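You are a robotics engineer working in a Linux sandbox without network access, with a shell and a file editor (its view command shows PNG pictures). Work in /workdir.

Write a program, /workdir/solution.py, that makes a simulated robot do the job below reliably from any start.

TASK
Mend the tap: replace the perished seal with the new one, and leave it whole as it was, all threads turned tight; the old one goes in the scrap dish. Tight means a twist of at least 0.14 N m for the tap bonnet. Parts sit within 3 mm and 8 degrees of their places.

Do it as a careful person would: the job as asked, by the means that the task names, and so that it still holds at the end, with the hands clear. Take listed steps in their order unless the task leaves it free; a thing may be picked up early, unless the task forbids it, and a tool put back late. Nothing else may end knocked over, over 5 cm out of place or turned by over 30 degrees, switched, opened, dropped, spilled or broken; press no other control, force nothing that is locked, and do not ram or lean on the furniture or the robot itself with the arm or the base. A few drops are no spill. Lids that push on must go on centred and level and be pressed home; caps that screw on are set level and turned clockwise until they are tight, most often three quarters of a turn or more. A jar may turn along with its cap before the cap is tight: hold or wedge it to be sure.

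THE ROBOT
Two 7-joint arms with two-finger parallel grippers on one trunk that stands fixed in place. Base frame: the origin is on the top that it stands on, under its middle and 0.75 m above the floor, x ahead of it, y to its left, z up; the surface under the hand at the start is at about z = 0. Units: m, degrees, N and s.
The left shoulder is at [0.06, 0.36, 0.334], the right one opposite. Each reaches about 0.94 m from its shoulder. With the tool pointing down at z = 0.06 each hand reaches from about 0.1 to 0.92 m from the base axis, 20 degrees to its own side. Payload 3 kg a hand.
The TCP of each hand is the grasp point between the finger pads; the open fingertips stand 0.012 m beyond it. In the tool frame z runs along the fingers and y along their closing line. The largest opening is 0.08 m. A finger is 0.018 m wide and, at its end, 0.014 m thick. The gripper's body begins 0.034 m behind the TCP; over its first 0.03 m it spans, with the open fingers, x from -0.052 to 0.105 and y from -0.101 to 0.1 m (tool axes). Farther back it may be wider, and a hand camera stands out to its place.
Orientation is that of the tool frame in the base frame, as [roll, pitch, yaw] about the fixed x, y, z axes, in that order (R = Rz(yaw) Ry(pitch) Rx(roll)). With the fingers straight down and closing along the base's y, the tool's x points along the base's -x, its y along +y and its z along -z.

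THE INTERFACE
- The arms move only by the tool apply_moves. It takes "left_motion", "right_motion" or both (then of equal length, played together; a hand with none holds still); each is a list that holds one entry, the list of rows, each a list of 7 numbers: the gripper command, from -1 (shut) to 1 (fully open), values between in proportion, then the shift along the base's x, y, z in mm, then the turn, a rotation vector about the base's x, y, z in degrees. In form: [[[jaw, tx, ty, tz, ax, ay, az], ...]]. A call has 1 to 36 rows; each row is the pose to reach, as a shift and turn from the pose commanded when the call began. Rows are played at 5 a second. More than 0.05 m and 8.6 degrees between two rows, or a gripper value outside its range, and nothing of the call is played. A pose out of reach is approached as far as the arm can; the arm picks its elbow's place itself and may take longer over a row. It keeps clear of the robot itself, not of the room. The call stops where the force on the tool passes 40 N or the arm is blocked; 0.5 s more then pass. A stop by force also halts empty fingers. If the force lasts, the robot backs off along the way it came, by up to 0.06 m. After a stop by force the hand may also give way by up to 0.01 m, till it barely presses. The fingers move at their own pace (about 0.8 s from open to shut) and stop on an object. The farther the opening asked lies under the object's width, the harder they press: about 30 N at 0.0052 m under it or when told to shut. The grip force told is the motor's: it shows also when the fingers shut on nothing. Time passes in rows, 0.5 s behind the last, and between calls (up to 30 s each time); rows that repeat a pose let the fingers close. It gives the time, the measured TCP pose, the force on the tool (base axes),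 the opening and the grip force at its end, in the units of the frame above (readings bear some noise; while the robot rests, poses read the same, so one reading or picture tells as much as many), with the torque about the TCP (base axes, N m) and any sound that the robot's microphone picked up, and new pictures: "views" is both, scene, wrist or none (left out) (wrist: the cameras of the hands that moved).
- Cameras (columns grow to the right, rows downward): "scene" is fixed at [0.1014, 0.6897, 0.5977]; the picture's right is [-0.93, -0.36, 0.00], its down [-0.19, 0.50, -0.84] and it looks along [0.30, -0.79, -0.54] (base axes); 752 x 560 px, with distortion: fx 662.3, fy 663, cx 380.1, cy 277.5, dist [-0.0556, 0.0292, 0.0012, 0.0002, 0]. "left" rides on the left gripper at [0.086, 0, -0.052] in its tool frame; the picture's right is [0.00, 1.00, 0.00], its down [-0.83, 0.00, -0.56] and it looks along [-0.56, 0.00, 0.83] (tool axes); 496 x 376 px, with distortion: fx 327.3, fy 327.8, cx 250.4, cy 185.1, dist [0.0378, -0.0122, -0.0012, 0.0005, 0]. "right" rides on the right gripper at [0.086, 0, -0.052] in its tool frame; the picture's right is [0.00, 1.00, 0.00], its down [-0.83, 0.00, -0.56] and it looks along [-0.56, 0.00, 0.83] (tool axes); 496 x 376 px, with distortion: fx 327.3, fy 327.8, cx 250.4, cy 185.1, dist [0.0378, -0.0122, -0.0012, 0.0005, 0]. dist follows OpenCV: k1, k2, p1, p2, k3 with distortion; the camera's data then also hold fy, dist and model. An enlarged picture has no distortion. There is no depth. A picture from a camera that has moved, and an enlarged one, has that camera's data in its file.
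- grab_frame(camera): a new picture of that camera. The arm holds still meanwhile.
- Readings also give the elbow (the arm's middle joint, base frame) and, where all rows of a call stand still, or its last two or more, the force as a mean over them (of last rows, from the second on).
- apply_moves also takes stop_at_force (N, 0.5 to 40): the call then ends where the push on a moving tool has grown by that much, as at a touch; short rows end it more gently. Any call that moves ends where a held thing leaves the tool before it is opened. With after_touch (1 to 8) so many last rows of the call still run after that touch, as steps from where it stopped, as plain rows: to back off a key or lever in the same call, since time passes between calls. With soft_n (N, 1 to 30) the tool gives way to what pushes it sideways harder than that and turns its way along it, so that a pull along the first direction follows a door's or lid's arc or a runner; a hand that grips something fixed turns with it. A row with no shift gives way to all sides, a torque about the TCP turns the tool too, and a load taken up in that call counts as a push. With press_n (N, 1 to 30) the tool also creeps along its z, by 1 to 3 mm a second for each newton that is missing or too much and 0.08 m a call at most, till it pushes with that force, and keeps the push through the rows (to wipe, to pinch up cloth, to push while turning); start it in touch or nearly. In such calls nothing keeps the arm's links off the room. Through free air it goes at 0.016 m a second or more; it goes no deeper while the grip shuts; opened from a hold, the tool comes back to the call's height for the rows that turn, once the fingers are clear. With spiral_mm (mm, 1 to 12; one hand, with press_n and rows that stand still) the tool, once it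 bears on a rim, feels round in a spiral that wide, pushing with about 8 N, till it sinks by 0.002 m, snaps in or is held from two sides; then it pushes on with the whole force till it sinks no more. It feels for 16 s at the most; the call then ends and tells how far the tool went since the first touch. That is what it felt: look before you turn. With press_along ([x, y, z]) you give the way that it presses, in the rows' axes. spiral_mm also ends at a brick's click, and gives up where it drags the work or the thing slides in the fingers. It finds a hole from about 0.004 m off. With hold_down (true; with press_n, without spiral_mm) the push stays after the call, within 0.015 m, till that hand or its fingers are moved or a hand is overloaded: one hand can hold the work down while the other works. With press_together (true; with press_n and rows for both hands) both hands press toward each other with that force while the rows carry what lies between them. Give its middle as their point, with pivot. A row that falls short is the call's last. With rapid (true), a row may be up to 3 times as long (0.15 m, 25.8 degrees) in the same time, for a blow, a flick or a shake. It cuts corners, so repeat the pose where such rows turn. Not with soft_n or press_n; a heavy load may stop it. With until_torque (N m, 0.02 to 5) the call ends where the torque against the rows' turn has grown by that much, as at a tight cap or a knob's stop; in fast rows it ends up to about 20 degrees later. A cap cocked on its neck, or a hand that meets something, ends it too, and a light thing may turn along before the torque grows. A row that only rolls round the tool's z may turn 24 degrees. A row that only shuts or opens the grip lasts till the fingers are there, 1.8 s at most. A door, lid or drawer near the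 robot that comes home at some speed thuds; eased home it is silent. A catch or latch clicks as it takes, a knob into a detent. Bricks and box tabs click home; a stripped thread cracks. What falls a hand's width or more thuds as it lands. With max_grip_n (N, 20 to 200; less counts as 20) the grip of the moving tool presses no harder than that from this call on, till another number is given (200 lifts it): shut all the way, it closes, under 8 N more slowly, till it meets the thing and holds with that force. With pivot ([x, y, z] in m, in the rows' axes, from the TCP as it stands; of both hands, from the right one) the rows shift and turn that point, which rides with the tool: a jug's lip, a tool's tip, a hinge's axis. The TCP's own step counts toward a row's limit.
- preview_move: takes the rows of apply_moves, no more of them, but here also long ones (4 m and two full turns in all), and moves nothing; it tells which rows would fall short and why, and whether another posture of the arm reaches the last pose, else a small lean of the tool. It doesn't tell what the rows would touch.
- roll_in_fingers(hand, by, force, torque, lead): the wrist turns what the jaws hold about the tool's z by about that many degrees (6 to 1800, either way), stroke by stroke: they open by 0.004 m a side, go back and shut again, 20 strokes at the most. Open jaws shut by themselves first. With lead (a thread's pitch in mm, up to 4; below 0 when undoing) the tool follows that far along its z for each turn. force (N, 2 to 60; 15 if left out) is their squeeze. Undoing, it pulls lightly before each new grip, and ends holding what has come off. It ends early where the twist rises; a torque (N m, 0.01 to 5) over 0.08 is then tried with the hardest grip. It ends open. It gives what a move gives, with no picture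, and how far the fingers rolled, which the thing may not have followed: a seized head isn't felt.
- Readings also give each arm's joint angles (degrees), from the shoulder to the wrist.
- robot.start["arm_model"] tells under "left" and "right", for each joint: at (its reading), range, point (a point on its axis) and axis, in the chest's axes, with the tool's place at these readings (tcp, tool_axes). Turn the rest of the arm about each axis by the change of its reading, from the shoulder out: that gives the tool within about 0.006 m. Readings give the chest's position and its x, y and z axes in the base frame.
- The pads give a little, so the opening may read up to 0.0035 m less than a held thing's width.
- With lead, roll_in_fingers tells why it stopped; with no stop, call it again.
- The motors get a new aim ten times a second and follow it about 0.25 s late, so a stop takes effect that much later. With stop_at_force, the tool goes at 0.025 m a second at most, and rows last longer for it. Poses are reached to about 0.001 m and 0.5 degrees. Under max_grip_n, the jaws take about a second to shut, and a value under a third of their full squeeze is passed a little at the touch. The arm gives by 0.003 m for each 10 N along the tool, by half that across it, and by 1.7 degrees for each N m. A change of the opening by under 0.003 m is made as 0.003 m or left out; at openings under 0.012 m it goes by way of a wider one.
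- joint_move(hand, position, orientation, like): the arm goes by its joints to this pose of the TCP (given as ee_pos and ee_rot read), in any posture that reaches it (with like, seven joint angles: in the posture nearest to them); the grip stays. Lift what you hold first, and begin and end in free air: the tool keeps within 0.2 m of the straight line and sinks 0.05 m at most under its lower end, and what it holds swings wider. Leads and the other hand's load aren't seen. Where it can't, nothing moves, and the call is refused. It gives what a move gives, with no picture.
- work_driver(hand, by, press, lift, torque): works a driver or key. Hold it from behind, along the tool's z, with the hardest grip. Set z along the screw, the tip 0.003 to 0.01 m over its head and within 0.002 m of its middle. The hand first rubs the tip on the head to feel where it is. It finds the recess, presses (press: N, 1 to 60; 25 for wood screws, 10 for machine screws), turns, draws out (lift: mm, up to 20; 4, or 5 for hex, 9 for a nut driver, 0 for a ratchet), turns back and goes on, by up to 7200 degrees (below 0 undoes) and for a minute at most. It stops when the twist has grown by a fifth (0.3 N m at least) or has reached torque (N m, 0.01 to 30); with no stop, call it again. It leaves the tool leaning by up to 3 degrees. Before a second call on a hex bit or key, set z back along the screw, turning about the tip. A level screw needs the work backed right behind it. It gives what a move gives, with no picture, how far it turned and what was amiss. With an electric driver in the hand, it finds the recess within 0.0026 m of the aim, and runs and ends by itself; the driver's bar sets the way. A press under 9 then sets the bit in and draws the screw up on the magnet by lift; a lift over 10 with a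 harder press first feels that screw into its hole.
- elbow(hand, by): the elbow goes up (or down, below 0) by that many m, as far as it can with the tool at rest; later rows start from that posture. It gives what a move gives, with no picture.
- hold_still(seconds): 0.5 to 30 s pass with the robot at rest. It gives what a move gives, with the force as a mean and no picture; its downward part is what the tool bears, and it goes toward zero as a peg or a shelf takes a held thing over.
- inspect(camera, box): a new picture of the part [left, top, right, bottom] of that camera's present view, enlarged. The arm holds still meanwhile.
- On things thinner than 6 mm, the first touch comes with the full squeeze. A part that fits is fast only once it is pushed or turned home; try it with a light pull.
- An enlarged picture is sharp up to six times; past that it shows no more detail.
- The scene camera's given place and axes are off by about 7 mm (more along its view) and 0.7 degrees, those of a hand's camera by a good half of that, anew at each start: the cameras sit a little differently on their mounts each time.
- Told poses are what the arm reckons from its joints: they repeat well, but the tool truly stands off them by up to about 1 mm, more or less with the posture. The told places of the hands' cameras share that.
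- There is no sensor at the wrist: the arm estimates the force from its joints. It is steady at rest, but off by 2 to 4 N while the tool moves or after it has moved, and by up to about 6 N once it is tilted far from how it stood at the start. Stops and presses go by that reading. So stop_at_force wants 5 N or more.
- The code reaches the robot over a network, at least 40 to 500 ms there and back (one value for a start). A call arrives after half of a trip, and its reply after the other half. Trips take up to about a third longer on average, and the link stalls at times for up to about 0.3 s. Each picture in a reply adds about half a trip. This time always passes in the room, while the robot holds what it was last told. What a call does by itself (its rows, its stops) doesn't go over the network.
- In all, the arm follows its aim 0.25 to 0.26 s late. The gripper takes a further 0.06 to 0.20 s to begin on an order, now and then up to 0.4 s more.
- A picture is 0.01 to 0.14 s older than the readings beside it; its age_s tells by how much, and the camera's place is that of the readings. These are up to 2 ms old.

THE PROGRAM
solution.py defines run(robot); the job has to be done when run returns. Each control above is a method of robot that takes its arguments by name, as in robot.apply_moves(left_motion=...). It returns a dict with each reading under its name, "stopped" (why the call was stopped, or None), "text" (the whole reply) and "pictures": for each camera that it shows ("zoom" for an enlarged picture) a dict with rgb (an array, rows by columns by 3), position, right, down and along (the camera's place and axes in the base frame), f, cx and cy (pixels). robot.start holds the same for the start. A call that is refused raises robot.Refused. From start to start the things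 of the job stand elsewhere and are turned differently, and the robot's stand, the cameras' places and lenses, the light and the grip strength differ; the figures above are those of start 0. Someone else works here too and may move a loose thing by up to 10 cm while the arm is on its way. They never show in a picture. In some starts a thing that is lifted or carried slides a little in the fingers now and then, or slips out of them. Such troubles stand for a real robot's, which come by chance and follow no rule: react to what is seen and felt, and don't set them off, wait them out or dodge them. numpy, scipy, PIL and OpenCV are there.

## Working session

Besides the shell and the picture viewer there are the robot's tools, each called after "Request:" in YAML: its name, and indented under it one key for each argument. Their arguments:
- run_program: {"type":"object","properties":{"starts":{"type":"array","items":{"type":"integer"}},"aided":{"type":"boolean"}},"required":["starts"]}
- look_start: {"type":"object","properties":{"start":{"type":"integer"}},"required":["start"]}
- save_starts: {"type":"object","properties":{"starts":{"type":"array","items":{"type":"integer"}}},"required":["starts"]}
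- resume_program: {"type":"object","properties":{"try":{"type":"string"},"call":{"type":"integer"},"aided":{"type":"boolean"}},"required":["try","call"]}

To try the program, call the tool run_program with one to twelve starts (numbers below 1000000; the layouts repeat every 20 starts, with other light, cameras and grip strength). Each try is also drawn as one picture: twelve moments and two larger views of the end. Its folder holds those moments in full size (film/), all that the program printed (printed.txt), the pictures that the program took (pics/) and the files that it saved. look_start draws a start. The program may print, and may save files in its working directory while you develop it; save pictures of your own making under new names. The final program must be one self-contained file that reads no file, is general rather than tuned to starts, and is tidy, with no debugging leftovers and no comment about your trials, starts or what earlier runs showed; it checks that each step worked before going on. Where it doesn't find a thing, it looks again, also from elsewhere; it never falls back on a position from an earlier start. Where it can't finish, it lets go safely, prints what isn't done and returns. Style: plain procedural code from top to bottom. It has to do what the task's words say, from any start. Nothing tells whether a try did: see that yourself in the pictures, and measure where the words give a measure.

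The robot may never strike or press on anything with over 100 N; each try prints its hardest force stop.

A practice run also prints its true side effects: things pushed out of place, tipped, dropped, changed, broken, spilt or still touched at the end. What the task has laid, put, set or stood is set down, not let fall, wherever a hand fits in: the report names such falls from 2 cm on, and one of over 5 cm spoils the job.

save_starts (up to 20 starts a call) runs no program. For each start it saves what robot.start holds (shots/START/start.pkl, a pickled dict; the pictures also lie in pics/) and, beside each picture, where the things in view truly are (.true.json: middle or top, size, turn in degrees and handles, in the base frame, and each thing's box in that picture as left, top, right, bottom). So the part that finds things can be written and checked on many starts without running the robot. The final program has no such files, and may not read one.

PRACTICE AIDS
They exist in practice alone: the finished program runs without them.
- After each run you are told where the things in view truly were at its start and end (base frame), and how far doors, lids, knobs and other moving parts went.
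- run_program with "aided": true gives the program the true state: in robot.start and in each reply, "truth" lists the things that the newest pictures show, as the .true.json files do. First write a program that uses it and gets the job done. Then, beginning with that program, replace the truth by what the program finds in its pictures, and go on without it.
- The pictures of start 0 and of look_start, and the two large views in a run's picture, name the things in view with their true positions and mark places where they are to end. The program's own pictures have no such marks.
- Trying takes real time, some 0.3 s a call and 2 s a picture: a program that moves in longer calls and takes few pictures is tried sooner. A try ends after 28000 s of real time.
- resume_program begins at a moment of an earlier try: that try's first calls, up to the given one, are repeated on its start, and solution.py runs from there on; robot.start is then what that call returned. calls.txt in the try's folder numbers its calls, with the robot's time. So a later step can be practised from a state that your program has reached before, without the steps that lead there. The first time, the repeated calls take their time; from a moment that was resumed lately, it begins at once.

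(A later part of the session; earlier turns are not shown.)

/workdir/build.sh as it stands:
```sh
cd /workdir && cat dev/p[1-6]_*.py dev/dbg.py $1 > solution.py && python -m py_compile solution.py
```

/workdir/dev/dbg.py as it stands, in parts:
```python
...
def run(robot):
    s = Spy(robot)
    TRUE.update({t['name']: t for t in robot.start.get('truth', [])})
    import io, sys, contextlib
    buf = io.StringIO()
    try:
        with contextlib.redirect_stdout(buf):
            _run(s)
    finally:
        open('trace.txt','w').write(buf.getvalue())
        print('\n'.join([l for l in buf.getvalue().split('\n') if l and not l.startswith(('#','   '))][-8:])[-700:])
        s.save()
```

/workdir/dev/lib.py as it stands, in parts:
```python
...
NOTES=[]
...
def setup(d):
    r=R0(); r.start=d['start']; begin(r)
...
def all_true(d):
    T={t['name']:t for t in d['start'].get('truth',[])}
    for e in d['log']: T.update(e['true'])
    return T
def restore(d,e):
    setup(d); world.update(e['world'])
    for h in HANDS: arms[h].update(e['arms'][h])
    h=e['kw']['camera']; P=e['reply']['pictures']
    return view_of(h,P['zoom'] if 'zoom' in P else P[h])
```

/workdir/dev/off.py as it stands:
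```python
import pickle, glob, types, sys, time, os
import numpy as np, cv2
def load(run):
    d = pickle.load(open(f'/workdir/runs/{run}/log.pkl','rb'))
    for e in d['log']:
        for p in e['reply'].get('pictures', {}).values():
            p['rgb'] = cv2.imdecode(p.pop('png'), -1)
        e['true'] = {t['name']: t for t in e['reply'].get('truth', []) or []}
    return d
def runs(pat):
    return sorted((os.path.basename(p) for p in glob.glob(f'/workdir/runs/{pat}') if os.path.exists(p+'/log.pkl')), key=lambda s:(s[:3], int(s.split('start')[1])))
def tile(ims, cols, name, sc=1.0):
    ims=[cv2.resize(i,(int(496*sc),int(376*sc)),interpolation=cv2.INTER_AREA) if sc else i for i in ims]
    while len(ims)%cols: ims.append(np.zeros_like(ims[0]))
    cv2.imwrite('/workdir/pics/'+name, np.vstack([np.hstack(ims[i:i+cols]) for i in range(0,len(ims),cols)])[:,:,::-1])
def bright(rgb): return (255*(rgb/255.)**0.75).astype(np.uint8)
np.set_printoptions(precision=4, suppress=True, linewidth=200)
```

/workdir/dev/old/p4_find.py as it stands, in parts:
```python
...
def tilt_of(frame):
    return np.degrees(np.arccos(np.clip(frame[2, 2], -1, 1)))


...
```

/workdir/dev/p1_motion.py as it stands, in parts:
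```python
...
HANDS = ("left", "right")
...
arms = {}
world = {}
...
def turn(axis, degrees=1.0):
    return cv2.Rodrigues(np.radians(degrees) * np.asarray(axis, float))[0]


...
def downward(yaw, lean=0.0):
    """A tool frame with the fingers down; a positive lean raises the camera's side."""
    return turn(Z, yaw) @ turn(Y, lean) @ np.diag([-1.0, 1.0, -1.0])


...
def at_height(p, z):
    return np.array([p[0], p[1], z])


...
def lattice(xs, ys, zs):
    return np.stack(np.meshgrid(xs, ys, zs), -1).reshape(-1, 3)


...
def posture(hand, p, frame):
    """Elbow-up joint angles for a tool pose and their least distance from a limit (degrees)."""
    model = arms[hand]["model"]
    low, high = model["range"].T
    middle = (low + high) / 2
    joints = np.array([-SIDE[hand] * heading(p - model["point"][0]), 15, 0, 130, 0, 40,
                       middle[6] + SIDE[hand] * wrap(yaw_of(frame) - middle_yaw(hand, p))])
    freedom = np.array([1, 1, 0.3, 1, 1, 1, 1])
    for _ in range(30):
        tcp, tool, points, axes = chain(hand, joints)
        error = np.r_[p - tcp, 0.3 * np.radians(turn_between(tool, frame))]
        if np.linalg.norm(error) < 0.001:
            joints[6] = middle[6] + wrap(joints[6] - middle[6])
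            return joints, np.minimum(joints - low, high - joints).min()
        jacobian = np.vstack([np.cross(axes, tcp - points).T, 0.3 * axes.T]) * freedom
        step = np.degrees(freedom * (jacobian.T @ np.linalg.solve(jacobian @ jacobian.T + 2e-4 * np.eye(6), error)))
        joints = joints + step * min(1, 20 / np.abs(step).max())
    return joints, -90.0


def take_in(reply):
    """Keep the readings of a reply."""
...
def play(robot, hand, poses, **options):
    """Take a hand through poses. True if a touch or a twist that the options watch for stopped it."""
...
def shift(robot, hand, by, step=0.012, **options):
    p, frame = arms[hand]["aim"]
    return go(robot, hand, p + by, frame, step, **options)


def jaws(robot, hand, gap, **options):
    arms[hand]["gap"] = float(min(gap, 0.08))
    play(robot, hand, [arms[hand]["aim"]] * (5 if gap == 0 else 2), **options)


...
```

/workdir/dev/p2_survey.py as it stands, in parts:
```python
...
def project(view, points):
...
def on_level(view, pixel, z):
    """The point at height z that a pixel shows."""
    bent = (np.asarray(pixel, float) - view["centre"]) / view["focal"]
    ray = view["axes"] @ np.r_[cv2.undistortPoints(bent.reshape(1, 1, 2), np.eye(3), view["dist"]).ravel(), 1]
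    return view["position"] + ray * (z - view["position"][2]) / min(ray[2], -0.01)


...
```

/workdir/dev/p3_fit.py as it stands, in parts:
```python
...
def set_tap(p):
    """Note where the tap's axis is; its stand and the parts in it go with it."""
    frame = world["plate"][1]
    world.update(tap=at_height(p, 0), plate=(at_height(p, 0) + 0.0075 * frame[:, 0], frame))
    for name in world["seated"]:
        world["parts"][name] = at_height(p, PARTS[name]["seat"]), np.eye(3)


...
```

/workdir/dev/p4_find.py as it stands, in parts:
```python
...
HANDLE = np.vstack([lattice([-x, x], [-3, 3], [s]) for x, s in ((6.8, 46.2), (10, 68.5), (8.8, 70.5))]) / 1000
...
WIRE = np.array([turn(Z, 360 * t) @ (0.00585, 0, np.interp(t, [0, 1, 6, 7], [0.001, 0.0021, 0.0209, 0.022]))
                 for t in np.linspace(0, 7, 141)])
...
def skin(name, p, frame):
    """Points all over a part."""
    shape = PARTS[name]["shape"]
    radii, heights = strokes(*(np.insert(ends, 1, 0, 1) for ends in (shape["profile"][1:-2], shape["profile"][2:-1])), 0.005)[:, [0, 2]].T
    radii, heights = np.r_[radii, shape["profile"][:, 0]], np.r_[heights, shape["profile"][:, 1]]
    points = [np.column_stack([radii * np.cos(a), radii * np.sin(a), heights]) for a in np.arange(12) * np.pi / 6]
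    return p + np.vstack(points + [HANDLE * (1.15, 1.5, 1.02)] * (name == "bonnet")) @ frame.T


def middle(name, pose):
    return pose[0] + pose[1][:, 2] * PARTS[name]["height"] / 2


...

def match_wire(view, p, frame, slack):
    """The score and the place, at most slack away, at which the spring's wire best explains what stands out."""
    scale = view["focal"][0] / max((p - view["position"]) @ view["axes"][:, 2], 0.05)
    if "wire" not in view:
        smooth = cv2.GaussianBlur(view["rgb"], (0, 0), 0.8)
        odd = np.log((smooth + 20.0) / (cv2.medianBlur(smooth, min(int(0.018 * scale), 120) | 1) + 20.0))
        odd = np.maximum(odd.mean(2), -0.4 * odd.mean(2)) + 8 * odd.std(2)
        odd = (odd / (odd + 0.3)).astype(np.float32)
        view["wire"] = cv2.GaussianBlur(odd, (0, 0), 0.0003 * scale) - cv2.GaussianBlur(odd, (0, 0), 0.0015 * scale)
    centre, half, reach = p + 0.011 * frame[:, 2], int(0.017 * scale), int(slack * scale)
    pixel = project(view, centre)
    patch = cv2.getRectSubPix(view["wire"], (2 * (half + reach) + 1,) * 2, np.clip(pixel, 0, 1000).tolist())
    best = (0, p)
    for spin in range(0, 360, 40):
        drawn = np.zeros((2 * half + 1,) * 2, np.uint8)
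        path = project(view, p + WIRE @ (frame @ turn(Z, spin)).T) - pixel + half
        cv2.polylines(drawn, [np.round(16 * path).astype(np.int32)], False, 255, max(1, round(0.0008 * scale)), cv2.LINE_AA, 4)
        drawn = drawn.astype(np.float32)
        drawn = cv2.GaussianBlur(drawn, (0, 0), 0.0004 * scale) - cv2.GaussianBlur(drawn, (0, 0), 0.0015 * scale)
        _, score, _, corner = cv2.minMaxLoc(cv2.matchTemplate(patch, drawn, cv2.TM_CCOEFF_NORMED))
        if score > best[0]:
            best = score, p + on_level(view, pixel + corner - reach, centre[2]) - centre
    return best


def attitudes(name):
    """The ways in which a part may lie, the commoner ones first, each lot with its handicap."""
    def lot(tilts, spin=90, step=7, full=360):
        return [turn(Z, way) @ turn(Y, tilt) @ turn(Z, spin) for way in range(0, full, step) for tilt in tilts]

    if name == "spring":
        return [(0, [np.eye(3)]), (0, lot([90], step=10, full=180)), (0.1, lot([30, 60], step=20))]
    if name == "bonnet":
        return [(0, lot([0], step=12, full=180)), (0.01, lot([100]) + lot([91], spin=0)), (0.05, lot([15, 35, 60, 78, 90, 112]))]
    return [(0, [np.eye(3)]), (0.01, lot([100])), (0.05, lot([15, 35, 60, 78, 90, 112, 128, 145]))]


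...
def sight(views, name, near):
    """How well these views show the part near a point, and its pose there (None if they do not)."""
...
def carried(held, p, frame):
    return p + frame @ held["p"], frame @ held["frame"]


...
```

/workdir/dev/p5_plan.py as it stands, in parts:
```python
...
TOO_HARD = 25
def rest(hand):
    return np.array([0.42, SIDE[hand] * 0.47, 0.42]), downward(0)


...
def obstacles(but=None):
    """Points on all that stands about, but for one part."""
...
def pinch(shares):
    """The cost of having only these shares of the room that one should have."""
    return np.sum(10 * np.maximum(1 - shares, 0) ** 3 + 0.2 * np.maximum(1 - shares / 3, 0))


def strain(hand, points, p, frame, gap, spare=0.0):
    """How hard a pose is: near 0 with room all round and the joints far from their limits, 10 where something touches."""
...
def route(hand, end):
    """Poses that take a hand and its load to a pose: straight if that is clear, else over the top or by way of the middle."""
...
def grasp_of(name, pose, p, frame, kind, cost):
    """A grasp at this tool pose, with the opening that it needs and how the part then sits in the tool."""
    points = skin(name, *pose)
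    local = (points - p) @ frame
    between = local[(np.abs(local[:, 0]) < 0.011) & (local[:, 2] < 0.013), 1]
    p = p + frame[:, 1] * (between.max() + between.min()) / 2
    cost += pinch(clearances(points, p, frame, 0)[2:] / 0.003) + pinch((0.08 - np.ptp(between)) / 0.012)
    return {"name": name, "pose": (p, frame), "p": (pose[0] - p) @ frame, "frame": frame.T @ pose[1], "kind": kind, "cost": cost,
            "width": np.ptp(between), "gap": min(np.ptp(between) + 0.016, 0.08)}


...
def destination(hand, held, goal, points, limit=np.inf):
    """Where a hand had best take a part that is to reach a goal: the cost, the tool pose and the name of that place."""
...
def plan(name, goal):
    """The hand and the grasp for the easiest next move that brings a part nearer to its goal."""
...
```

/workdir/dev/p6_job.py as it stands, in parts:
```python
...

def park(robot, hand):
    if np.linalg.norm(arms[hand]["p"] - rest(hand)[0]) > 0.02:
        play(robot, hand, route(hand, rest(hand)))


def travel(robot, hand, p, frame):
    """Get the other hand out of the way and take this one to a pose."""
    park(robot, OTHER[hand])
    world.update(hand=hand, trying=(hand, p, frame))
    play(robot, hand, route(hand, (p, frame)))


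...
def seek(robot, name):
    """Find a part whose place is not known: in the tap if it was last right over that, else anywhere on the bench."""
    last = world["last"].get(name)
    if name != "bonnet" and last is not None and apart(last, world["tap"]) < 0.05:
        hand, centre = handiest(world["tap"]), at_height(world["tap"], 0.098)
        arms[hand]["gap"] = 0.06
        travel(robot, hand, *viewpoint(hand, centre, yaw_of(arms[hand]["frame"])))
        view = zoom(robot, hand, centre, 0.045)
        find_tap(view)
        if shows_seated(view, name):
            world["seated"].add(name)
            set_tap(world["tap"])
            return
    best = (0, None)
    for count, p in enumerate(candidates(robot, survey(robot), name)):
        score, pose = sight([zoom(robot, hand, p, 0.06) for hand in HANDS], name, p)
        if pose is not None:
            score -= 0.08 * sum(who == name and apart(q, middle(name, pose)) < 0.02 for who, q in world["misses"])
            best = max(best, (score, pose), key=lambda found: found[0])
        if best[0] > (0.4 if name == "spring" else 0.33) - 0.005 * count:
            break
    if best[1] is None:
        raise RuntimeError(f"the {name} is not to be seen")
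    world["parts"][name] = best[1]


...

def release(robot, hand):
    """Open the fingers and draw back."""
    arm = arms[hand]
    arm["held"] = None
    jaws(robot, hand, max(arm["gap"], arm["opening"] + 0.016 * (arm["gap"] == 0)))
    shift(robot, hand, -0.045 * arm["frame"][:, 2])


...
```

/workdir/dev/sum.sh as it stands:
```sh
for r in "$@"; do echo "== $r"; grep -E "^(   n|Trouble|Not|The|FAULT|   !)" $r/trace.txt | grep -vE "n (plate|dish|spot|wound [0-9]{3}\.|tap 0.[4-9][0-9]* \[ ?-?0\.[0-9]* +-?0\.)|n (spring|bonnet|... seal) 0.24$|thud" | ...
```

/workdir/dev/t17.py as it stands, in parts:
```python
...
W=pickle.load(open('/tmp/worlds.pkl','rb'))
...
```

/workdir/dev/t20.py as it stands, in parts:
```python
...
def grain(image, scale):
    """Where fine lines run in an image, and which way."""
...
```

```bash
cd /workdir; python - <<'EOF'
p='dev/p4_find.py'; s=open(p).read()
old=s[s.index('def match_wire'):s.index('def attitudes')]
new='''def grain(light, scale):
    """Where fine lines run in a grey picture, bright or dark, and which way."""
    light = cv2.GaussianBlur(light, (0, 0), max(0.00035 * scale, 0.6))
    xx, yy, xy = (cv2.Sobel(light, -1, *order) * (0.001 * scale) ** 2 for order in ((2, 0), (0, 2), (1, 1)))
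    lines = cv2.GaussianBlur(np.dstack([xx * xx + yy * yy + 2 * xy * xy, xx * xx - yy * yy, 2 * xy * (xx + yy)]), (0, 0), 0.0003 * scale)
    lines = lines / (lines[..., :1] + 1) * (0.8, 1, 1)
    return np.pad(lines[1:-1, 1:-1], ((1, 1), (1, 1), (0, 0))).astype(np.float32)


def match_wire(view, p, frame, slack):
    """The score and the place, at most slack away, at which the spring's wire best explains the fine lines."""
    scale = view["focal"][0] / np.clip((p - view["position"]) @ view["axes"][:, 2], 0.05, 1)
    if "grain" not in view:
        view["grain"] = grain(np.log(view["rgb"][..., ::2].mean(2) + 30), scale)
    centre, half, reach = p + 0.011 * frame[:, 2], int(0.016 * scale), int(slack * scale)
    pixel = project(view, centre)
    patch = cv2.getRectSubPix(view["grain"], (2 * (half + reach) + 1,) * 2, np.clip(pixel, 0, 1000).tolist())
    best = (0, p)
    for spin in range(0, 360, 60):
        drawn = np.zeros((2 * half + 1,) * 2, np.uint8)
        path = project(view, p + WIRE @ (frame @ turn(Z, spin)).T) - pixel + half
        cv2.polylines(drawn, [np.round(16 * path).astype(np.int32)], False, 255, max(1, round(0.0008 * scale)), cv2.LINE_AA, 4)
        _, score, _, corner = cv2.minMaxLoc(cv2.matchTemplate(patch, grain(drawn / 500, scale), cv2.TM_CCOEFF_NORMED) - 0.2)
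        if score > best[0]:
            best = score, p + on_level(view, pixel + corner - reach, centre[2]) - centre
    return best


'''
s=s.replace(old,new)
s=s.replace("(0, lot([90], step=10, full=180)), (0.1, lot([30, 60], step=20))","(0.03, lot([90], step=10, full=180)), (0.12, lot([30, 60], step=20))")
open(p,'w').write(s)

p='dev/p1_motion.py'; s=open(p).read()
s=s.replace('''            return joints, np.minimum(joints - low, high - joints).min()''','''            return joints, min(*(joints - low), *(high - joints), 90 - abs(joints[4]))''')
s=s.replace('''and their least distance from a limit (degrees)."""''','''and their least distance from a limit or from a flip of the wrist (degrees)."""''')
open(p,'w').write(s)

p='dev/p5_plan.py'; s=open(p).read()
s=s.replace('''    between = local[(np.abs(local[:, 0]) < 0.011) & (local[:, 2] < 0.013), 1]
''','''    beyond = np.maximum(np.abs(local[:, 0]) - 0.011, local[:, 2] - 0.013)
    between = local[beyond <= max(beyond.min(), 0), 1]
''')
s=s.replace('''+ pinch((0.08 - np.ptp(between)) / 0.012)''','''+ pinch((0.08 - np.ptp(between)) / 0.012)
    cost += TOO_HARD * (beyond.min() > -0.005)''')
open(p,'w').write(s)

p='dev/p6_job.py'; s=open(p).read()
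s=s.replace('''(0.4 if name == "spring" else 0.33) - 0.005 * count''','''0.35 - 0.004 * count''')
s=s.replace('''        play(robot, hand, route(hand, rest(hand)))
''','''        play(robot, hand, route(hand, rest(hand)))
    if np.abs(arm["joints"][[0, 2, 4]]).max() > 90:
        take_in(robot.joint_move(hand=hand, position=arm["p"].tolist(), orientation=[180, 0, 180], like=posture(hand, *rest(hand))[0].tolist()))
        arm["aim"] = arm["p"], arm["frame"]
''')
s=s.replace('''def park(robot, hand):
    if np.linalg.norm(arms[hand]["p"] - rest''','''def park(robot, hand):
    """Take a hand aside, and unwind its arm there if it has become twisted."""
    arm = arms[hand]
    if np.linalg.norm(arm["p"] - rest''')
s=s.replace('''                release(robot, hand)
            return
        except''','''                release(robot, hand)
            return park(robot, hand)
        except''')
open(p,'w').write(s)
EOF
cat > dev/fault2.py <<'EOF'

# ======== development only: tip things over on purpose, to try the recovery
FAULT_SEED, FAULT_MAX, FAULT_STEPS = 1, 1, None
_run_f, _put, _bring = _run, put, bring
def _run(spy):
    global put, bring
    rng = np.random.default_rng(int(1e4 * sum(spy.start["left_ee_pos"])) + FAULT_SEED)
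    todo = [("bonnet", "tray"), ("spring", "tray"), ("old seal", "dish"), ("new seal", "tap")]
    todo = FAULT_STEPS or [todo[i] for i in rng.permutation(4)[:FAULT_MAX]]
    def put(robot, hand, goal):
        arm = arms[hand]; held = arm["held"]; name = held["name"]
        if (name, goal) not in todo: return _put(robot, hand, goal)
        todo.remove((name, goal))
        _, (p, frame), place = destination(hand, held, goal, obstacles())
        q = arm["p"] + rng.uniform(0.15, 1.0) * (p - arm["p"]) + rng.normal(0, 0.012, 3)
        pts = obstacles(); yaws = rng.permutation(24) * 15
        for z in (0.07, 0.1, 0.13, 0.17, 0.22):
            ok = [y for y in yaws if strain(hand, pts, at_height(q, z), downward(y, 60), 0.05, 0.01) < 1.2 and cKDTree(pts).query(skin(name, *carried(held, at_height(q, z), downward(y, 60))))[0].min() > 0.015]
            if ok: break
        travel(robot, hand, at_height(q, z), downward(ok[0], 60))
        arm["held"] = None; world["last"][name] = arm["p"]
        jaws(robot, hand, 0.05)
        shift(robot, hand, 0.04 * Z)
        travel(robot, hand, at_height(q, 0.22), downward(ok[0]))
        print("FAULT", name, q.round(3), z)
        raise RuntimeError("dropped")
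    _run_f(spy)
EOF
sed -i 's/FAULT_STEPS = 1, 1, None/FAULT_STEPS = 1, 2, None/' dev/fault2.py; sh build.sh dev/fault2.py
```

```text
(no output)
```

Request:
run_program:
  starts: [8,9,10,11,12,13]
  aided: true

```text
start 8: the program ran to its end; ended at 193 s after 88 calls; force stops 0; side effects: none; picture: runs/027_start8/film.png
truly, at the start (base frame, m): tap stand middle [0.308, -0.007, 0.049], turned -106.0 degrees; new seal middle [0.231, -0.213, 0.028], turned -160.0 degrees; tap bonnet middle [0.301, -0.005, 0.117], turned -106.0 degrees; tap scrap top [0.294, 0.14, 0.009], turned -92.0 degrees; tap leaflet middle [0.61, -0.038, 0.133], turned -84.0 degrees; tap kit tray middle [0.333, -0.032, 0.007], turned -92.0 degrees
truly, at the end (base frame, m): tap stand middle [0.308, -0.007, 0.049], turned -106.0 degrees; new seal middle [0.231, -0.213, 0.028], turned -160.0 degrees; tap bonnet middle [0.301, -0.005, 0.117], turned -106.0 degrees; tap scrap top [0.294, 0.14, 0.009], turned -92.0 degrees
Trouble: no hand fits round the bonnet
Trouble: no hand fits round the bonnet
Trouble: no hand fits round the bonnet
Trouble: no hand fits round the bonnet
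Trouble: no hand fits round the bonnet
Trouble: no hand fits round the bonnet
Trouble: no hand fits round the bonnet
Not done: take the bonnet off; take the spring out; put the perished seal in the scrap dish; fit the new seal; put the spring back; screw the bonnet on tight
real s 300 cpu 45

start 9: the program ran to its end; ended at 165 s after 88 calls; force stops 0; side effects: none; picture: runs/027_start9/film.png
truly, at the start (base frame, m): tap stand middle [0.375, -0.043, 0.049], turned -90.0 degrees; new seal middle [0.27, -0.087, 0.028], turned 172.0 degrees; tap bonnet middle [0.367, -0.043, 0.117], turned -90.0 degrees; tap scrap top [0.272, 0.107, 0.009], turned -84.0 degrees; tap leaflet middle [0.614, 0.015, 0.133], turned -87.0 degrees; scrap dish middle [0.272, 0.107, 0.016], turned -84.0 degrees
truly, at the end (base frame, m): tap stand middle [0.375, -0.043, 0.049], turned -90.0 degrees; new seal middle [0.27, -0.087, 0.028], turned 172.0 degrees; tap bonnet middle [0.367, -0.043, 0.117], turned -90.0 degrees; tap scrap top [0.272, 0.107, 0.009], turned -84.0 degrees
Trouble: no hand fits round the bonnet
Trouble: no hand fits round the bonnet
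Trouble: no hand fits round the bonnet
Trouble: no hand fits round the bonnet
Trouble: no hand fits round the bonnet
Trouble: no hand fits round the bonnet
Trouble: no hand fits round the bonnet
Not done: take the bonnet off; take the spring out; put the perished seal in the scrap dish; fit the new seal; put the spring back; screw the bonnet on tight
real s 251 cpu 45

start 10: the program ran to its end; ended at 194 s after 88 calls; force stops 0; side effects: none; picture: runs/027_start10/film.png
truly, at the start (base frame, m): tap stand middle [0.373, -0.009, 0.049], turned -85.0 degrees; new seal middle [0.339, -0.244, 0.028], turned 11.0 degrees; tap bonnet middle [0.366, -0.009, 0.117], turned -85.0 degrees; tap scrap top [0.298, 0.161, 0.009], turned -89.0 degrees; tap leaflet middle [0.621, 0.088, 0.133], turned -87.0 degrees; scrap dish middle [0.298, 0.161, 0.016], turned -89.0 degrees; tap kit tray middle [0.345, -0.009, 0.007], turned -89.0 degrees
truly, at the end (base frame, m): tap stand middle [0.373, -0.009, 0.049], turned -85.0 degrees; new seal middle [0.339, -0.244, 0.028], turned 11.0 degrees; tap bonnet middle [0.366, -0.009, 0.117], turned -85.0 degrees; tap scrap top [0.298, 0.161, 0.009], turned -89.0 degrees
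Trouble: no hand fits round the bonnet
Trouble: no hand fits round the bonnet
Trouble: no hand fits round the bonnet
Trouble: no hand fits round the bonnet
Trouble: no hand fits round the bonnet
Trouble: no hand fits round the bonnet
Trouble: no hand fits round the bonnet
Not done: take the bonnet off; take the spring out; put the perished seal in the scrap dish; fit the new seal; put the spring back; screw the bonnet on tight
real s 302 cpu 45

start 11: the program ran to its end; ended at 154 s after 88 calls; force stops 0; side effects: none; picture: runs/027_start11/film.png
truly, at the start (base frame, m): tap stand middle [0.321, 0.088, 0.049], turned -103.0 degrees; new seal middle [0.193, -0.154, 0.028], turned -178.0 degrees; tap bonnet middle [0.313, 0.09, 0.117], turned -103.0 degrees; tap scrap top [0.257, 0.25, 0.009], turned -91.0 degrees; tap leaflet middle [0.551, 0.014, 0.133], turned -86.0 degrees; scrap dish middle [0.257, 0.25, 0.016], turned -91.0 degrees; tap kit tray middle [0.298, 0.079, 0.007], turned -91.0 degrees
truly, at the end (base frame, m): tap stand middle [0.321, 0.088, 0.049], turned -103.0 degrees; new seal middle [0.193, -0.154, 0.028], turned -178.0 degrees; tap bonnet middle [0.313, 0.09, 0.117], turned -103.0 degrees; tap scrap top [0.257, 0.25, 0.009], turned -91.0 degrees
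Trouble: no hand fits round the bonnet
Trouble: no hand fits round the bonnet
Trouble: no hand fits round the bonnet
Trouble: no hand fits round the bonnet
Trouble: no hand fits round the bonnet
Trouble: no hand fits round the bonnet
Trouble: no hand fits round the bonnet
Not done: take the bonnet off; take the spring out; put the perished seal in the scrap dish; fit the new seal; put the spring back; screw the bonnet on tight
real s 247 cpu 38

start 12: the program ran to its end; ended at 198 s after 88 calls; force stops 0; side effects: none; picture: runs/027_start12/film.png
truly, at the start (base frame, m): tap stand middle [0.322, 0.09, 0.049], turned -82.0 degrees; new seal middle [0.218, 0.072, 0.028], turned -75.0 degrees; tap bonnet middle [0.314, 0.089, 0.117], turned -82.0 degrees; tap scrap top [0.234, 0.253, 0.009], turned -85.0 degrees; tap leaflet middle [0.564, 0.022, 0.133], turned -91.0 degrees; scrap dish middle [0.234, 0.253, 0.016], turned -85.0 degrees; tap kit tray middle [0.295, 0.088, 0.007], turned -85.0 degrees
truly, at the end (base frame, m): tap stand middle [0.322, 0.09, 0.049], turned -82.0 degrees; new seal middle [0.218, 0.072, 0.028], turned -75.0 degrees; tap bonnet middle [0.314, 0.089, 0.117], turned -82.0 degrees; tap scrap top [0.234, 0.253, 0.009], turned -85.0 degrees
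Trouble: no hand fits round the bonnet
Trouble: no hand fits round the bonnet
Trouble: no hand fits round the bonnet
Trouble: no hand fits round the bonnet
Trouble: no hand fits round the bonnet
Trouble: no hand fits round the bonnet
Trouble: no hand fits round the bonnet
Not done: take the bonnet off; take the spring out; put the perished seal in the scrap dish; fit the new seal; put the spring back; screw the bonnet on tight
real s 288 cpu 47

start 13: the program ran to its end; ended at 181 s after 88 calls; force stops 0; side effects: none; picture: runs/027_start13/film.png
truly, at the start (base frame, m): tap stand middle [0.226, 0.008, 0.049], turned -82.0 degrees; new seal middle [0.147, -0.056, 0.028], turned 56.0 degrees; tap bonnet middle [0.218, 0.007, 0.117], turned -82.0 degrees; tap leaflet middle [0.507, 0.05, 0.133], turned -88.0 degrees; tap kit tray middle [0.23, 0.023, 0.007], turned -81.0 degrees
truly, at the end (base frame, m): tap stand middle [0.226, 0.008, 0.049], turned -82.0 degrees; new seal middle [0.147, -0.056, 0.028], turned 56.0 degrees; tap bonnet middle [0.218, 0.007, 0.117], turned -82.0 degrees; tap scrap top [0.158, 0.184, 0.009], turned -81.0 degrees
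Trouble: no hand fits round the bonnet
Trouble: no hand fits round the bonnet
Trouble: no hand fits round the bonnet
Trouble: no hand fits round the bonnet
Trouble: no hand fits round the bonnet
Trouble: no hand fits round the bonnet
Trouble: no hand fits round the bonnet
Not done: take the bonnet off; take the spring out; put the perished seal in the scrap dish; fit the new seal; put the spring back; screw the bonnet on tight
real s 305 cpu 49
```

```bash
cd /workdir; python - <<'EOF'
p='dev/p4_find.py'; s=open(p).read()
s=s.replace('''    return p + np.vstack(points + [HANDLE * (1.15, 1.5, 1.02)] * (name == "bonnet")) @ frame.T''','''    if name == "bonnet":
        points.append(lattice([-1, 0, 1], [-0.0045, 0.0045], np.linspace(0.047, 0.072, 6)))
        points[-1][:, 0] *= 0.16 * points[-1][:, 2]
    return p + np.vstack(points) @ frame.T''')
open(p,'w').write(s)
EOF
cd dev; export OMP_NUM_THREADS=1 OPENBLAS_NUM_THREADS=1; cat > smoke.py <<'EOF'
import sys; sys.argv=['',1,1]
from t17 import *
for r,st,w,a in W[::4]:
    setup({'start':st}); world.update(copy.deepcopy(w))
    for h in HANDS: arms[h].update(a[h]); arms[h]['held']=None
    out=[]
    for name in ('new seal','spring','bonnet'):
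        plan(name,'tap'); out.append(NOTES[-1][1:])
    for name,goal in (('old seal','dish'),('spring','tray'),('bonnet','tray')):
        world['seated'].add(name); set_tap(world['tap']); plan(name,goal); out.append(NOTES[-1][1:])
    print(r,[f'{o[0][0]} {o[1][0]} {o[2]:.1f} {o[3]:.1f} {o[4]}' for o in out])
EOF
python smoke.py; python - <<'EOF'
from lib import *
for r in runs('027_*'):
    d=load(r); t=np.array(all_true(d)['tap bonnet']['centre']); Z2=[e for e in d['log'] if e['who']=='bring/seek/zoom'][:6]
    out=[]
    for a,b in zip(Z2[::2],Z2[1::2]):
        vs=[restore(d,a),restore(d,b)]; h,w=vs[0]['rgb'].shape[:2]
        s,pose=sight(vs,'bonnet',on_level(vs[0],(w/2,h/2),.02)); out.append((round(float(s),2),pose and np.round(1000*(middle('bonnet',pose)-t)),pose and round(tilt_of(pose[1]))))
    print(r,out)
EOF
```

```text
017_start1 ['l straight 0.7 0.3 tap', 'r straight 0.4 0.1 tap', 'r straight 0.1 0.1 tap', 'r straight 0.2 0.2 dish', 'r straight 0.2 1.0 tray', 'r straight 0.2 0.5 tray']
017_start8 ['l straight 1.0 0.2 tap', 'r straight 0.2 0.2 tap', 'l straight 0.7 0.2 tap', 'r straight 0.2 0.1 dish', 'r straight 0.3 0.6 tray', 'l straight 0.8 0.7 tray']
017_start12 ['r straight 0.3 0.1 tap', 'r straight 0.4 0.1 tap', 'r straight 0.0 0.1 tap', 'r straight 0.1 0.2 dish', 'r straight 0.2 0.8 tray', 'r straight 0.2 0.5 tray']
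013_start0 ['l straight 0.7 0.2 tap', 'l straight 0.9 0.2 tap', 'l straight 1.0 0.2 tap', 'r straight 0.2 0.1 dish', 'r straight 0.3 1.7 tray', 'l straight 0.8 0.8 tray']
027_start8 [(0.48, array([-1., -1.,  0.]), 0), (0.47, array([-1., -1., -0.]), 0), (0.52, array([-1., -0.,  0.]), 0)]
027_start9 [(0.5, array([1., 1., 0.]), 0), (0.48, array([ 1., -0., -0.]), 0), (0.52, array([ 1.,  0., -0.]), 0)]
027_start10 [(0.49, array([-1., -1., -0.]), 0), (0.47, array([-1., -1., -0.]), 0), (0.49, array([-1., -1., -0.]), 0)]
027_start11 [(0.52, array([0., 1., 0.]), 0), (0.5, array([ 0.,  0., -0.]), 0), (0.56, array([1., 0., 0.]), 0)]
027_start12 [(0.48, array([1., 0., 0.]), 0), (0.43, array([ 1., -0., -0.]), 0), (0.51, array([ 1., -0., -0.]), 0)]
027_start13 [(0.43, array([1., 1., 0.]), 0), (0.45, array([1., 0., 0.]), 0), (0.44, array([1., 1., 0.]), 0)]
```

```bash
cd /workdir; sed -i "s/\[-8:\])\[-700:\]/[-3:])[-260:]/" dev/dbg.py; sh build.sh dev/fault2.py
```

```text
(no output)
```

Request:
run_program:
  starts: [8,9,10,11,12,13]
  aided: true

```text
start 8: the program ran to its end; ended at 706 s after 252 calls; force stops 0; side effects: none; picture: runs/028_start8/film.png
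truly, at the start (base frame, m): tap stand middle [0.308, -0.007, 0.049], turned -106.0 degrees; new seal middle [0.231, -0.213, 0.028], turned -160.0 degrees; tap bonnet middle [0.301, -0.005, 0.117], turned -106.0 degrees; tap scrap top [0.294, 0.14, 0.009], turned -92.0 degrees; tap leaflet middle [0.61, -0.038, 0.133], turned -84.0 degrees; tap kit tray middle [0.333, -0.032, 0.007], turned -92.0 degrees
truly, at the end (base frame, m): tap stand middle [0.308, -0.006, 0.049], turned -107.0 degrees; new seal middle [0.301, -0.003, 0.098], turned 15.0 degrees; tap bonnet middle [0.301, -0.004, 0.117], turned 72.0 degrees; perished seal middle [0.293, 0.138, 0.032], turned -77.0 degrees; tap scrap top [0.294, 0.14, 0.009], turned -92.0 degrees
FAULT new seal [ 0.292 -0.017  0.14 ] 0.13
Trouble: dropped
The tap is mended.
real s 1091 cpu 76

start 9: the program ran to its end; ended at 1370 s after 727 calls; force stops 0; side effects: none; picture: runs/028_start9/film.png
truly, at the start (base frame, m): tap stand middle [0.375, -0.043, 0.049], turned -90.0 degrees; new seal middle [0.27, -0.087, 0.028], turned 172.0 degrees; tap bonnet middle [0.367, -0.043, 0.117], turned -90.0 degrees; tap scrap top [0.272, 0.107, 0.009], turned -84.0 degrees; tap leaflet middle [0.614, 0.015, 0.133], turned -87.0 degrees; scrap dish middle [0.272, 0.107, 0.016], turned -84.0 degrees
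truly, at the end (base frame, m): tap stand middle [0.375, -0.044, 0.049], turned -90.0 degrees; new seal middle [0.367, -0.044, 0.098], turned 169.0 degrees; tap spring middle [0.343, -0.262, 0.012], turned 120.0 degrees; tap bonnet middle [0.353, -0.132, 0.027], turned 138.0 degrees; perished seal middle [0.274, 0.11, 0.032], turned -90.0 degrees; tap scrap top [0.272, 0.107, 0.009], turned -84.0 degrees
Trouble: the left hand did not get through
Trouble: the fingers did not close on the spring
Not done: put the spring back; screw the bonnet on tight
real s 2160 cpu 476

start 10: the program ran to its end; ended at 679 s after 247 calls; force stops 0; side effects: none; picture: runs/028_start10/film.png
truly, at the start (base frame, m): tap stand middle [0.373, -0.009, 0.049], turned -85.0 degrees; new seal middle [0.339, -0.244, 0.028], turned 11.0 degrees; tap bonnet middle [0.366, -0.009, 0.117], turned -85.0 degrees; tap scrap top [0.298, 0.161, 0.009], turned -89.0 degrees; tap leaflet middle [0.621, 0.088, 0.133], turned -87.0 degrees; scrap dish middle [0.298, 0.161, 0.016], turned -89.0 degrees; tap kit tray middle [0.345, -0.009, 0.007], turned -89.0 degrees
truly, at the end (base frame, m): tap stand middle [0.372, -0.008, 0.049], turned -86.0 degrees; new seal middle [0.364, -0.008, 0.098], turned -56.0 degrees; tap spring middle [0.363, -0.007, 0.098], turned -89.0 degrees; tap bonnet middle [0.364, -0.008, 0.117], turned -87.0 degrees; perished seal middle [0.29, 0.166, 0.017], turned -95.0 degrees; tap scrap top [0.298, 0.161, 0.009], turned -89.0 degrees
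Trouble: dropped
Trouble: the left hand did not get through
The tap is mended.
real s 1054 cpu 76

start 11: the program ran to its end; ended at 980 s after 501 calls; force stops 0; side effects: none; picture: runs/028_start11/film.png
truly, at the start (base frame, m): tap stand middle [0.321, 0.088, 0.049], turned -103.0 degrees; new seal middle [0.193, -0.154, 0.028], turned -178.0 degrees; tap bonnet middle [0.313, 0.09, 0.117], turned -103.0 degrees; tap scrap top [0.257, 0.25, 0.009], turned -91.0 degrees; tap leaflet middle [0.551, 0.014, 0.133], turned -86.0 degrees; scrap dish middle [0.257, 0.25, 0.016], turned -91.0 degrees; tap kit tray middle [0.298, 0.079, 0.007], turned -91.0 degrees
truly, at the end (base frame, m): tap stand middle [0.32, 0.088, 0.049], turned -103.0 degrees; new seal middle [0.312, 0.09, 0.098], turned -178.0 degrees; tap spring middle [0.325, 0.075, 0.024], turned -16.0 degrees; tap bonnet middle [0.344, 0.233, 0.041], turned -105.0 degrees; perished seal middle [0.259, 0.252, 0.017], turned 154.0 degrees; tap scrap top [0.261, 0.254, 0.009], turned -90.0 degrees
Trouble: no hand fits round the spring
Trouble: no hand fits round the spring
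Not done: put the spring back; screw the bonnet on tight
real s 1582 cpu 423

start 12: the program ran to its end; ended at 674 s after 246 calls; force stops 0; side effects: none; picture: runs/028_start12/film.png
truly, at the start (base frame, m): tap stand middle [0.322, 0.09, 0.049], turned -82.0 degrees; new seal middle [0.218, 0.072, 0.028], turned -75.0 degrees; tap bonnet middle [0.314, 0.089, 0.117], turned -82.0 degrees; tap scrap top [0.234, 0.253, 0.009], turned -85.0 degrees; tap leaflet middle [0.564, 0.022, 0.133], turned -91.0 degrees; scrap dish middle [0.234, 0.253, 0.016], turned -85.0 degrees; tap kit tray middle [0.295, 0.088, 0.007], turned -85.0 degrees
truly, at the end (base frame, m): tap stand middle [0.323, 0.09, 0.049], turned -83.0 degrees; new seal middle [0.315, 0.09, 0.098], turned 103.0 degrees; tap spring middle [0.314, 0.091, 0.098], turned 69.0 degrees; tap bonnet middle [0.316, 0.089, 0.117], turned -82.0 degrees; perished seal middle [0.234, 0.254, 0.032], turned 70.0 degrees; tap scrap top [0.234, 0.253, 0.009], turned -85.0 degrees
FAULT new seal [0.278 0.09  0.159] 0.13
Trouble: dropped
The tap is mended.
real s 1019 cpu 68

start 13: the program ran to its end; ended at 426 s after 214 calls; force stops 0; side effects: none; picture: runs/028_start13/film.png
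truly, at the start (base frame, m): tap stand middle [0.226, 0.008, 0.049], turned -82.0 degrees; new seal middle [0.147, -0.056, 0.028], turned 56.0 degrees; tap bonnet middle [0.218, 0.007, 0.117], turned -82.0 degrees; tap leaflet middle [0.507, 0.05, 0.133], turned -88.0 degrees; tap kit tray middle [0.23, 0.023, 0.007], turned -81.0 degrees
truly, at the end (base frame, m): tap stand middle [0.225, 0.008, 0.049], turned -82.0 degrees; new seal middle [0.138, -0.014, 0.013], turned -135.0 degrees; tap spring middle [0.249, 0.196, 0.016], turned -36.0 degrees; tap bonnet middle [0.228, 0.036, 0.033], turned -146.0 degrees; perished seal middle [0.162, 0.16, 0.032], turned 23.0 degrees; tap scrap top [0.158, 0.184, 0.009], turned -81.0 degrees
Trouble: no hand fits round the new seal
Trouble: no hand fits round the new seal
Not done: fit the new seal; put the spring back; screw the bonnet on tight
real s 616 cpu 61
```

```bash
cd /workdir; W=1900 sh dev/sum.sh runs/028_*
```

```text
== runs/028_start10
tap 0.55 [4.03 0.77]|plan left (straight, 0) 0.27 0.77 tray|plan left (straight, 0) 0.18 0.77 tray|set [ 0.2 -0.1 -0.2]|bonnet 0.57|plan left (straight, 0) 0.25 1.02 tray|seated 0.64|plan left (straight, 0) 0.25 1.02 tray|set [ 0.5 -0.3 -0.2]|spring 0.68|plan right (straight, 0) 0.8 0.08 dish|seated 0.59 1.0 0.62 0.12|plan right (straight, 0) 0.2 0.08 dish|FAULT old seal [0.34 0.048 0.154] 0.13|Trouble: dropped|old seal 0.53|plan right (loose, 20) 5.36 0.65 dish|old seal 0.5|plan right (across, 20, 0, 0.008) 5.82 0.59 dish|set [ 0.02 0.45 -2.64]|old seal 0.55|plan left (straight, 0) 0.63 0.14 tap|new seal 0.68|plan left (straight, 0) 0.015 0.14 tap|FAULT new seal [ 0.346 -0.135 0.137] 0.07|Trouble: dropped|new seal 0.53|plan left (across, 50, 0, 0.033) 2.46 6.84 tray|new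 seal 0.48|plan left (across, 50, 0, 0.033) 3.16 6.82 tray| ! [left hand out of reach, approached as far as the arm can: row 7 (row 7: the arm is stretched; short by 0.0|Trouble: the left hand did not get through|set [ 0.48 0.17 -0.69]|new seal 0.58|plan left (across, 50, 0, 0.033) 1.77 6.72 tray|new seal 0.6|plan left (across, 50, 0, 0.033) 1.77 6.81 tray|set [0.63 0.04 0.22]|new seal 0.65|plan left (straight, 0) 0.12 0.14 tap|new seal 0.61|plan left (straight, 0) 0.11 0.14 tap|tap 0.61 [0.04 1.67]|insert 0 0 [ 0.25 0.06 -0.7 ]|seated 0.47 0.0 0.5 0.0|plan left (straight, 0) 0.34 0.21 tap|spring 0.69|plan left (straight, 0) 0.32 0.21 tap|insert 0 0 [ 0.29 -0.07 -0.9 ]|seated 0.35|plan left (straight, 0) 0.47 0.14 tap|bonnet 0.57|plan left (straight, 0) 0.38 0.14 tap|hold 0.49 [-0.37 -0.14 -0.64]|insert 0 0 [0.4 0.04 0.64]|wound 1000.4 -0.04|wound 1085.4 0.48|The tap is mended.|

== runs/028_start11
tap 0.53 [-0.81 1.14]|plan right (straight, 0) 0.21 0.56 tray|plan right (straight, 0) 0.13 0.56 tray|set [0. 0.5 0. ]|bonnet 0.56|plan right (straight, 0) 0.2 0.86 tray|seated 0.72|plan right (straight, 0) 0.2 0.86 tray|FAULT spring [0.317 0.045 0.12 ] 0.17|Trouble: dropped|seated 0.07|spring 0.28|spring 0.27|plan right (straight, 0) 0.13 0.31 dish|seated 0.6 1.0 0.67 0.12|plan right (straight, 0) 0.13 0.31 dish|FAULT old seal [0.272 0.162 0.124] 0.1|Trouble: dropped|old seal 0.45|plan right (across, 20, 180, 0.033) 2.99 1.11 dish|old seal 0.52|plan right (across, 20, 180, 0.033) 2.3 1.01 dish|set [ 0.11 -0. -1.41]|old seal 0.57|plan left (straight, 0) 0.89 0.84 tap|new seal 0.72|plan left (straight, 0) 0.3 0.84 tap|insert 0 0 [-0.35 -0.23 -0. ]|seated 0.6 0.0 0.5 0.0|Trouble: no hand fits round the spring|seated 0.0479|spring 0.36|Trouble: no hand fits round the spring|tap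 0.39 [ 0.16 -0.02]|seated 0.0427|spring 0.27|spring 0.32|Trouble: no hand fits round the spring|seated 0.0494|spring 0.37|Trouble: no hand fits round the spring|seated 0.05|spring 0.34|Trouble: no hand fits round the spring|seated 0.05|spring 0.28|spring 0.25|Trouble: no hand fits round the spring|seated 0.0463|spring 0.36|Trouble: no hand fits round the spring|seated 0.05|spring 0.33|spring 0.37|Trouble: no hand fits round the spring|seated 0.07|spring 0.27|Trouble: no hand fits round the spring|seated 0.05|spring 0.37|Trouble: no hand fits round the spring|seated 0.05|spring 0.35|Trouble: no hand fits round the spring|seated 0.07|spring 0.3|spring 0.29|Trouble: no hand fits round the spring|Not done: put the spring back; screw the bonnet on tight|

== runs/028_start12
tap 0.54 [8.39 1.71]|plan right (straight, 0) 0.23 0.54 tray|plan right (straight, 0) 0.13 0.54 tray|set [-0.4 0.4 -0.2]|bonnet 0.58|plan right (straight, 0) 0.2 0.83 tray|seated 0.85|plan right (straight, 0) 0.2 0.83 tray|FAULT spring [0.319 0.035 0.127] 0.17|Trouble: dropped|spring 0.43|plan right (straight, 0) 0.14 0.34 dish|seated 0.61 1.0 0.62 0.12|plan right (straight, 0) 0.14 0.34 dish|set [0.21 0.33 0. ]|old seal 0.69|plan right (straight, 0) 0.35 0.09 tap|new seal 0.66|plan right (straight, 0) 0.31 0.09 tap|FAULT new seal [0.278 0.09 0.159] 0.13|Trouble: dropped|seated 0.19 0.0 0.0 0.0|new seal 0.52|plan right (loose, 0) 11.45 14.39 tray|new seal 0.57|plan right (loose, 0) 10.61 14.33 tray|set [ 0.43 0.03 -1.03]|new seal 0.54|plan right (across, 40, 0, 0.033) 3.23 8.11 tray|new seal 0.56|plan right (across, 40, 0, 0.033) 3.29 7.94 tray|set [-0.47 -0.48 1.6 ]|new seal 0.61|plan left (straight, 0) 0.68 0.78 tap|new seal 0.71|plan left (straight, 0) 0.08 0.78 tap|tap 0.64 [1.57 0.63]|insert 0 0 [0.89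 0.02 0.2 ]|seated 0.55 0.0 0.54 0.0|plan left (across, 50, 0, 0.018) 2.0 6.38 tray|spring 0.57|plan left (across, 50, 0, 0.018) 3.97 6.37 tray|set [ 0.15 -0.72 0.01]|spring 0.66|plan left (straight, 0) 0.14 0.84 tap|spring 0.6|plan left (straight, 0) 0.14 0.84 tap|insert 0 0 [ 0.54 -0.03 0.1 ]|seated 0.35|plan right (straight, 0) 0.76 0.08 tap|bonnet 0.59|plan right (straight, 0) 0.0279 0.08 tap|hold 0.46 [-0.51 0.01 -0.07]|insert 0 0 [0.05 0.08 0.27]|wound 1084.8 0.45|The tap is mended.|

== runs/028_start13
tap 0.54 [10.43 5.11]|plan right (straight, 0) 0.38 0.6 tray|tap 0.53 [-1.16 0.41]|plan right (straight, 0) 0.29 0.6 tray|FAULT bonnet [0.235 0.044 0.17 ] 0.17|Trouble: dropped|bonnet 0.3|plan right (straight, 0) 0.38 0.74 tray|seated 0.66|plan right (straight, 0) 0.38 0.74 tray|set [ 0.6 -0. 0.1]|spring 0.65|plan right (straight, 0) 0.34 1.09 dish|seated 0.6 1.0 0.58 0.12|plan right (straight, 0) 0.31 1.09 dish|set [ 0.08 0.71 -0.1 ]|old seal 0.68|plan left (straight, 0) 1.52 0.39 tap|new seal 0.67|plan left (straight, 0) 0.76 0.39 tap|FAULT new seal [0.196 0.003 0.13 ] 0.13|Trouble: dropped|seated 0.16 0.0 0.0 0.0|new seal 0.53|Trouble: no hand fits round the new seal|new seal 0.58|Trouble: no hand fits round the new seal|new seal 0.38|Trouble: no hand fits round the new seal|new seal 0.54|Trouble: no hand fits round the new seal|new seal 0.57|Trouble: no hand fits round the new seal|new seal 0.35|Trouble: no hand fits round the new seal|new seal 0.55|Trouble: no hand fits round the new seal|new seal 0.57|Trouble: no hand fits round the new seal|new seal 0.34|Trouble: no hand fits round the new seal|new seal 0.53|Trouble: no hand fits round the new seal|new seal 0.57|Trouble: no hand fits round the new seal|Not done: fit the new seal; put the spring back; screw the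 bonnet on tight|

== runs/028_start8
tap 0.53 [-2.09 -0.06]|plan left (straight, 0) 0.34 0.71 tray|plan left (straight, 0) 0.23 0.71 tray|FAULT bonnet [ 0.324 -0.113 0.139] 0.1|Trouble: dropped|bonnet 0.46|plan left (straight, 0) 0.3 0.89 tray|seated 0.78|plan left (straight, 0) 0.3 0.9 tray|set [-0.1 -0.1 0.4]|spring 0.69|plan right (straight, 0) 0.85 0.15 dish|seated 0.6 1.0 0.62 0.12|plan right (straight, 0) 0.25 0.14 dish|set [-0.34 -0.11 0.3 ]|old seal 0.59|plan left (straight, 0) 0.97 0.2 tap|new seal 0.64|plan left (straight, 0) 0.22 0.2 tap|FAULT new seal [ 0.292 -0.017 0.14 ] 0.13|Trouble: dropped|seated 0.19 0.0 0.0 0.0|new seal 0.46|plan left (loose, 20) 6.4 13.08 tray|new seal 0.49|plan left (across, 20, 0, 0.008) 4.2 13.1 tray|set [-0.17 0.05 5.08]|new seal 0.56|plan right (across, 50, 0, 0.033) 2.84 8.23 tray|new seal 0.58|plan right (across, 50, 0, 0.033) 2.09 8.21 tray|set [ 0.52 -0.01 1.37]|new seal 0.64|plan right (straight, 0) 0.15 0.22 tap|new seal 0.66|plan right (straight, 0) 0.15 0.22 tap|insert 0 0 [0.05 0.13 1.2 ]|seated 0.64 0.0 0.5 0.0|plan right (straight, 0) 0.18 0.28 tap|spring 0.68|plan right (straight, 0) 0.18 0.28 tap|insert 0 0 [ 0.67 0.73 -1.5 ]|seated 0.36|plan left (across, 40, 0, 0.06) 2.32 6.21 tray|bonnet 0.47|plan left (across, 40, 0, 0.06) 1.69 6.28 tray|set [ 0.17 -0.06 -1.46]|bonnet 0.63|plan left (straight, 0) 0.46 0.2 tap|bonnet 0.61|plan left (straight, 0) 0.39 0.2 tap|hold 0.35 [ 0.33 -0.19 9.99]|insert 0 0 [-0. 0.21 10.91]|hold 0.44 [-0.5 -0.21 10.61]|insert 1.5 0 [-1.49 0.06 0.3 ]|wound 1085.1 0.4|The tap is mended.|

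== runs/028_start9
tap 0.56 [4.68 2.72]|plan left (straight, 0) 0.23 0.45 tray|plan left (straight, 0) 0.14 0.45 tray|FAULT bonnet [ 0.351 -0.129 0.097] 0.1|Trouble: dropped|bonnet 0.35|plan left (straight, 0) 0.21 0.75 tray|seated 0.84|plan left (straight, 0) 0.21 0.75 tray|FAULT spring [ 0.358 -0.234 0.053] 0.17|Trouble: dropped|spring 0.5|plan right (straight, 0) 0.83 0.11 dish|tap 0.61 [-0.11 -1.38]|seated 0.61 1.0 0.62 0.12|plan right (straight, 0) 0.23 0.11 dish|set [0.19 0.6 0.1 ]|old seal 0.57|plan left (straight, 0) 0.84 0.1 tap|new seal 0.71|plan left (straight, 0) 0.24 0.1 tap|tap 0.63 [0.26 1.4 ]|insert 0 0 [-0.11 -0.65 -0. ]|seated 0.49 0.0 0.54 0.0|plan right (across, -25, 180, 0.018) 1.92 7.3 tray|spring 0.56|plan left (straight, 0) 0.72 0.17 tap|Trouble: the fingers did not close on the spring|spring 0.61|plan left (across, -25, 180, 0.018) 1.27 7.27 tray|spring 0.59|plan left (straight, 0) 0.09 0.17 tap|tap 0.57 [-0.42 -1.59]|insert 0 0 [-0.07 -0.68 31.5 ]|insert 1.5 0 [ 0.88 -0.98 31.8 ]|insert -1.5 0 [9.80e-01 1.00e-02 3.27e+01]|insert 0 1.2 [ 0.69 -0.48 32. ]|insert 0 -1.2 [ 0.97 -0.59 32.4 ]|insert 3 0 [ 0.82 -0.38 32.5 ]|insert -3 0 [ 0.34 0.21 32.3 ]|insert 2 1 [ 0.46 -0.21 32.6 ]|insert -2 -1 [ 0.3 -0.26 31.8 ]|insert 2 -1 [ 0.49 -0.52 31.6 ]|insert -2 1 [ 0.67 -0.35 32.8 ]|insert 4.5 0 [ 0.26 -0.17 32.9 ]|insert -4.5 0 [ 0.09 -0.59 33. ]|Trouble: the spring does not go into the tap|set [ 0.4 -0.5 0.5]|spring 0.61|plan left (across, -25, 180, 0.018) 1.04 7.27 tray|spring 0.6|plan left (straight, 0) 0.09 0.17 tap|Trouble: the fingers did not close on the spring|spring 0.63|plan left (across, -25, 180, 0.018) 1.01 7.4 tray|spring 0.59|plan left (straight, 0) 0.12 0.17 tap|Trouble: the fingers did not close on the spring|spring 0.57|plan right (across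, 40, 0, 0.018) 2.45 7.45 tray|spring 0.56|plan left (straight, 0) 0.73 0.17 tap|Trouble: the fingers met something o
```

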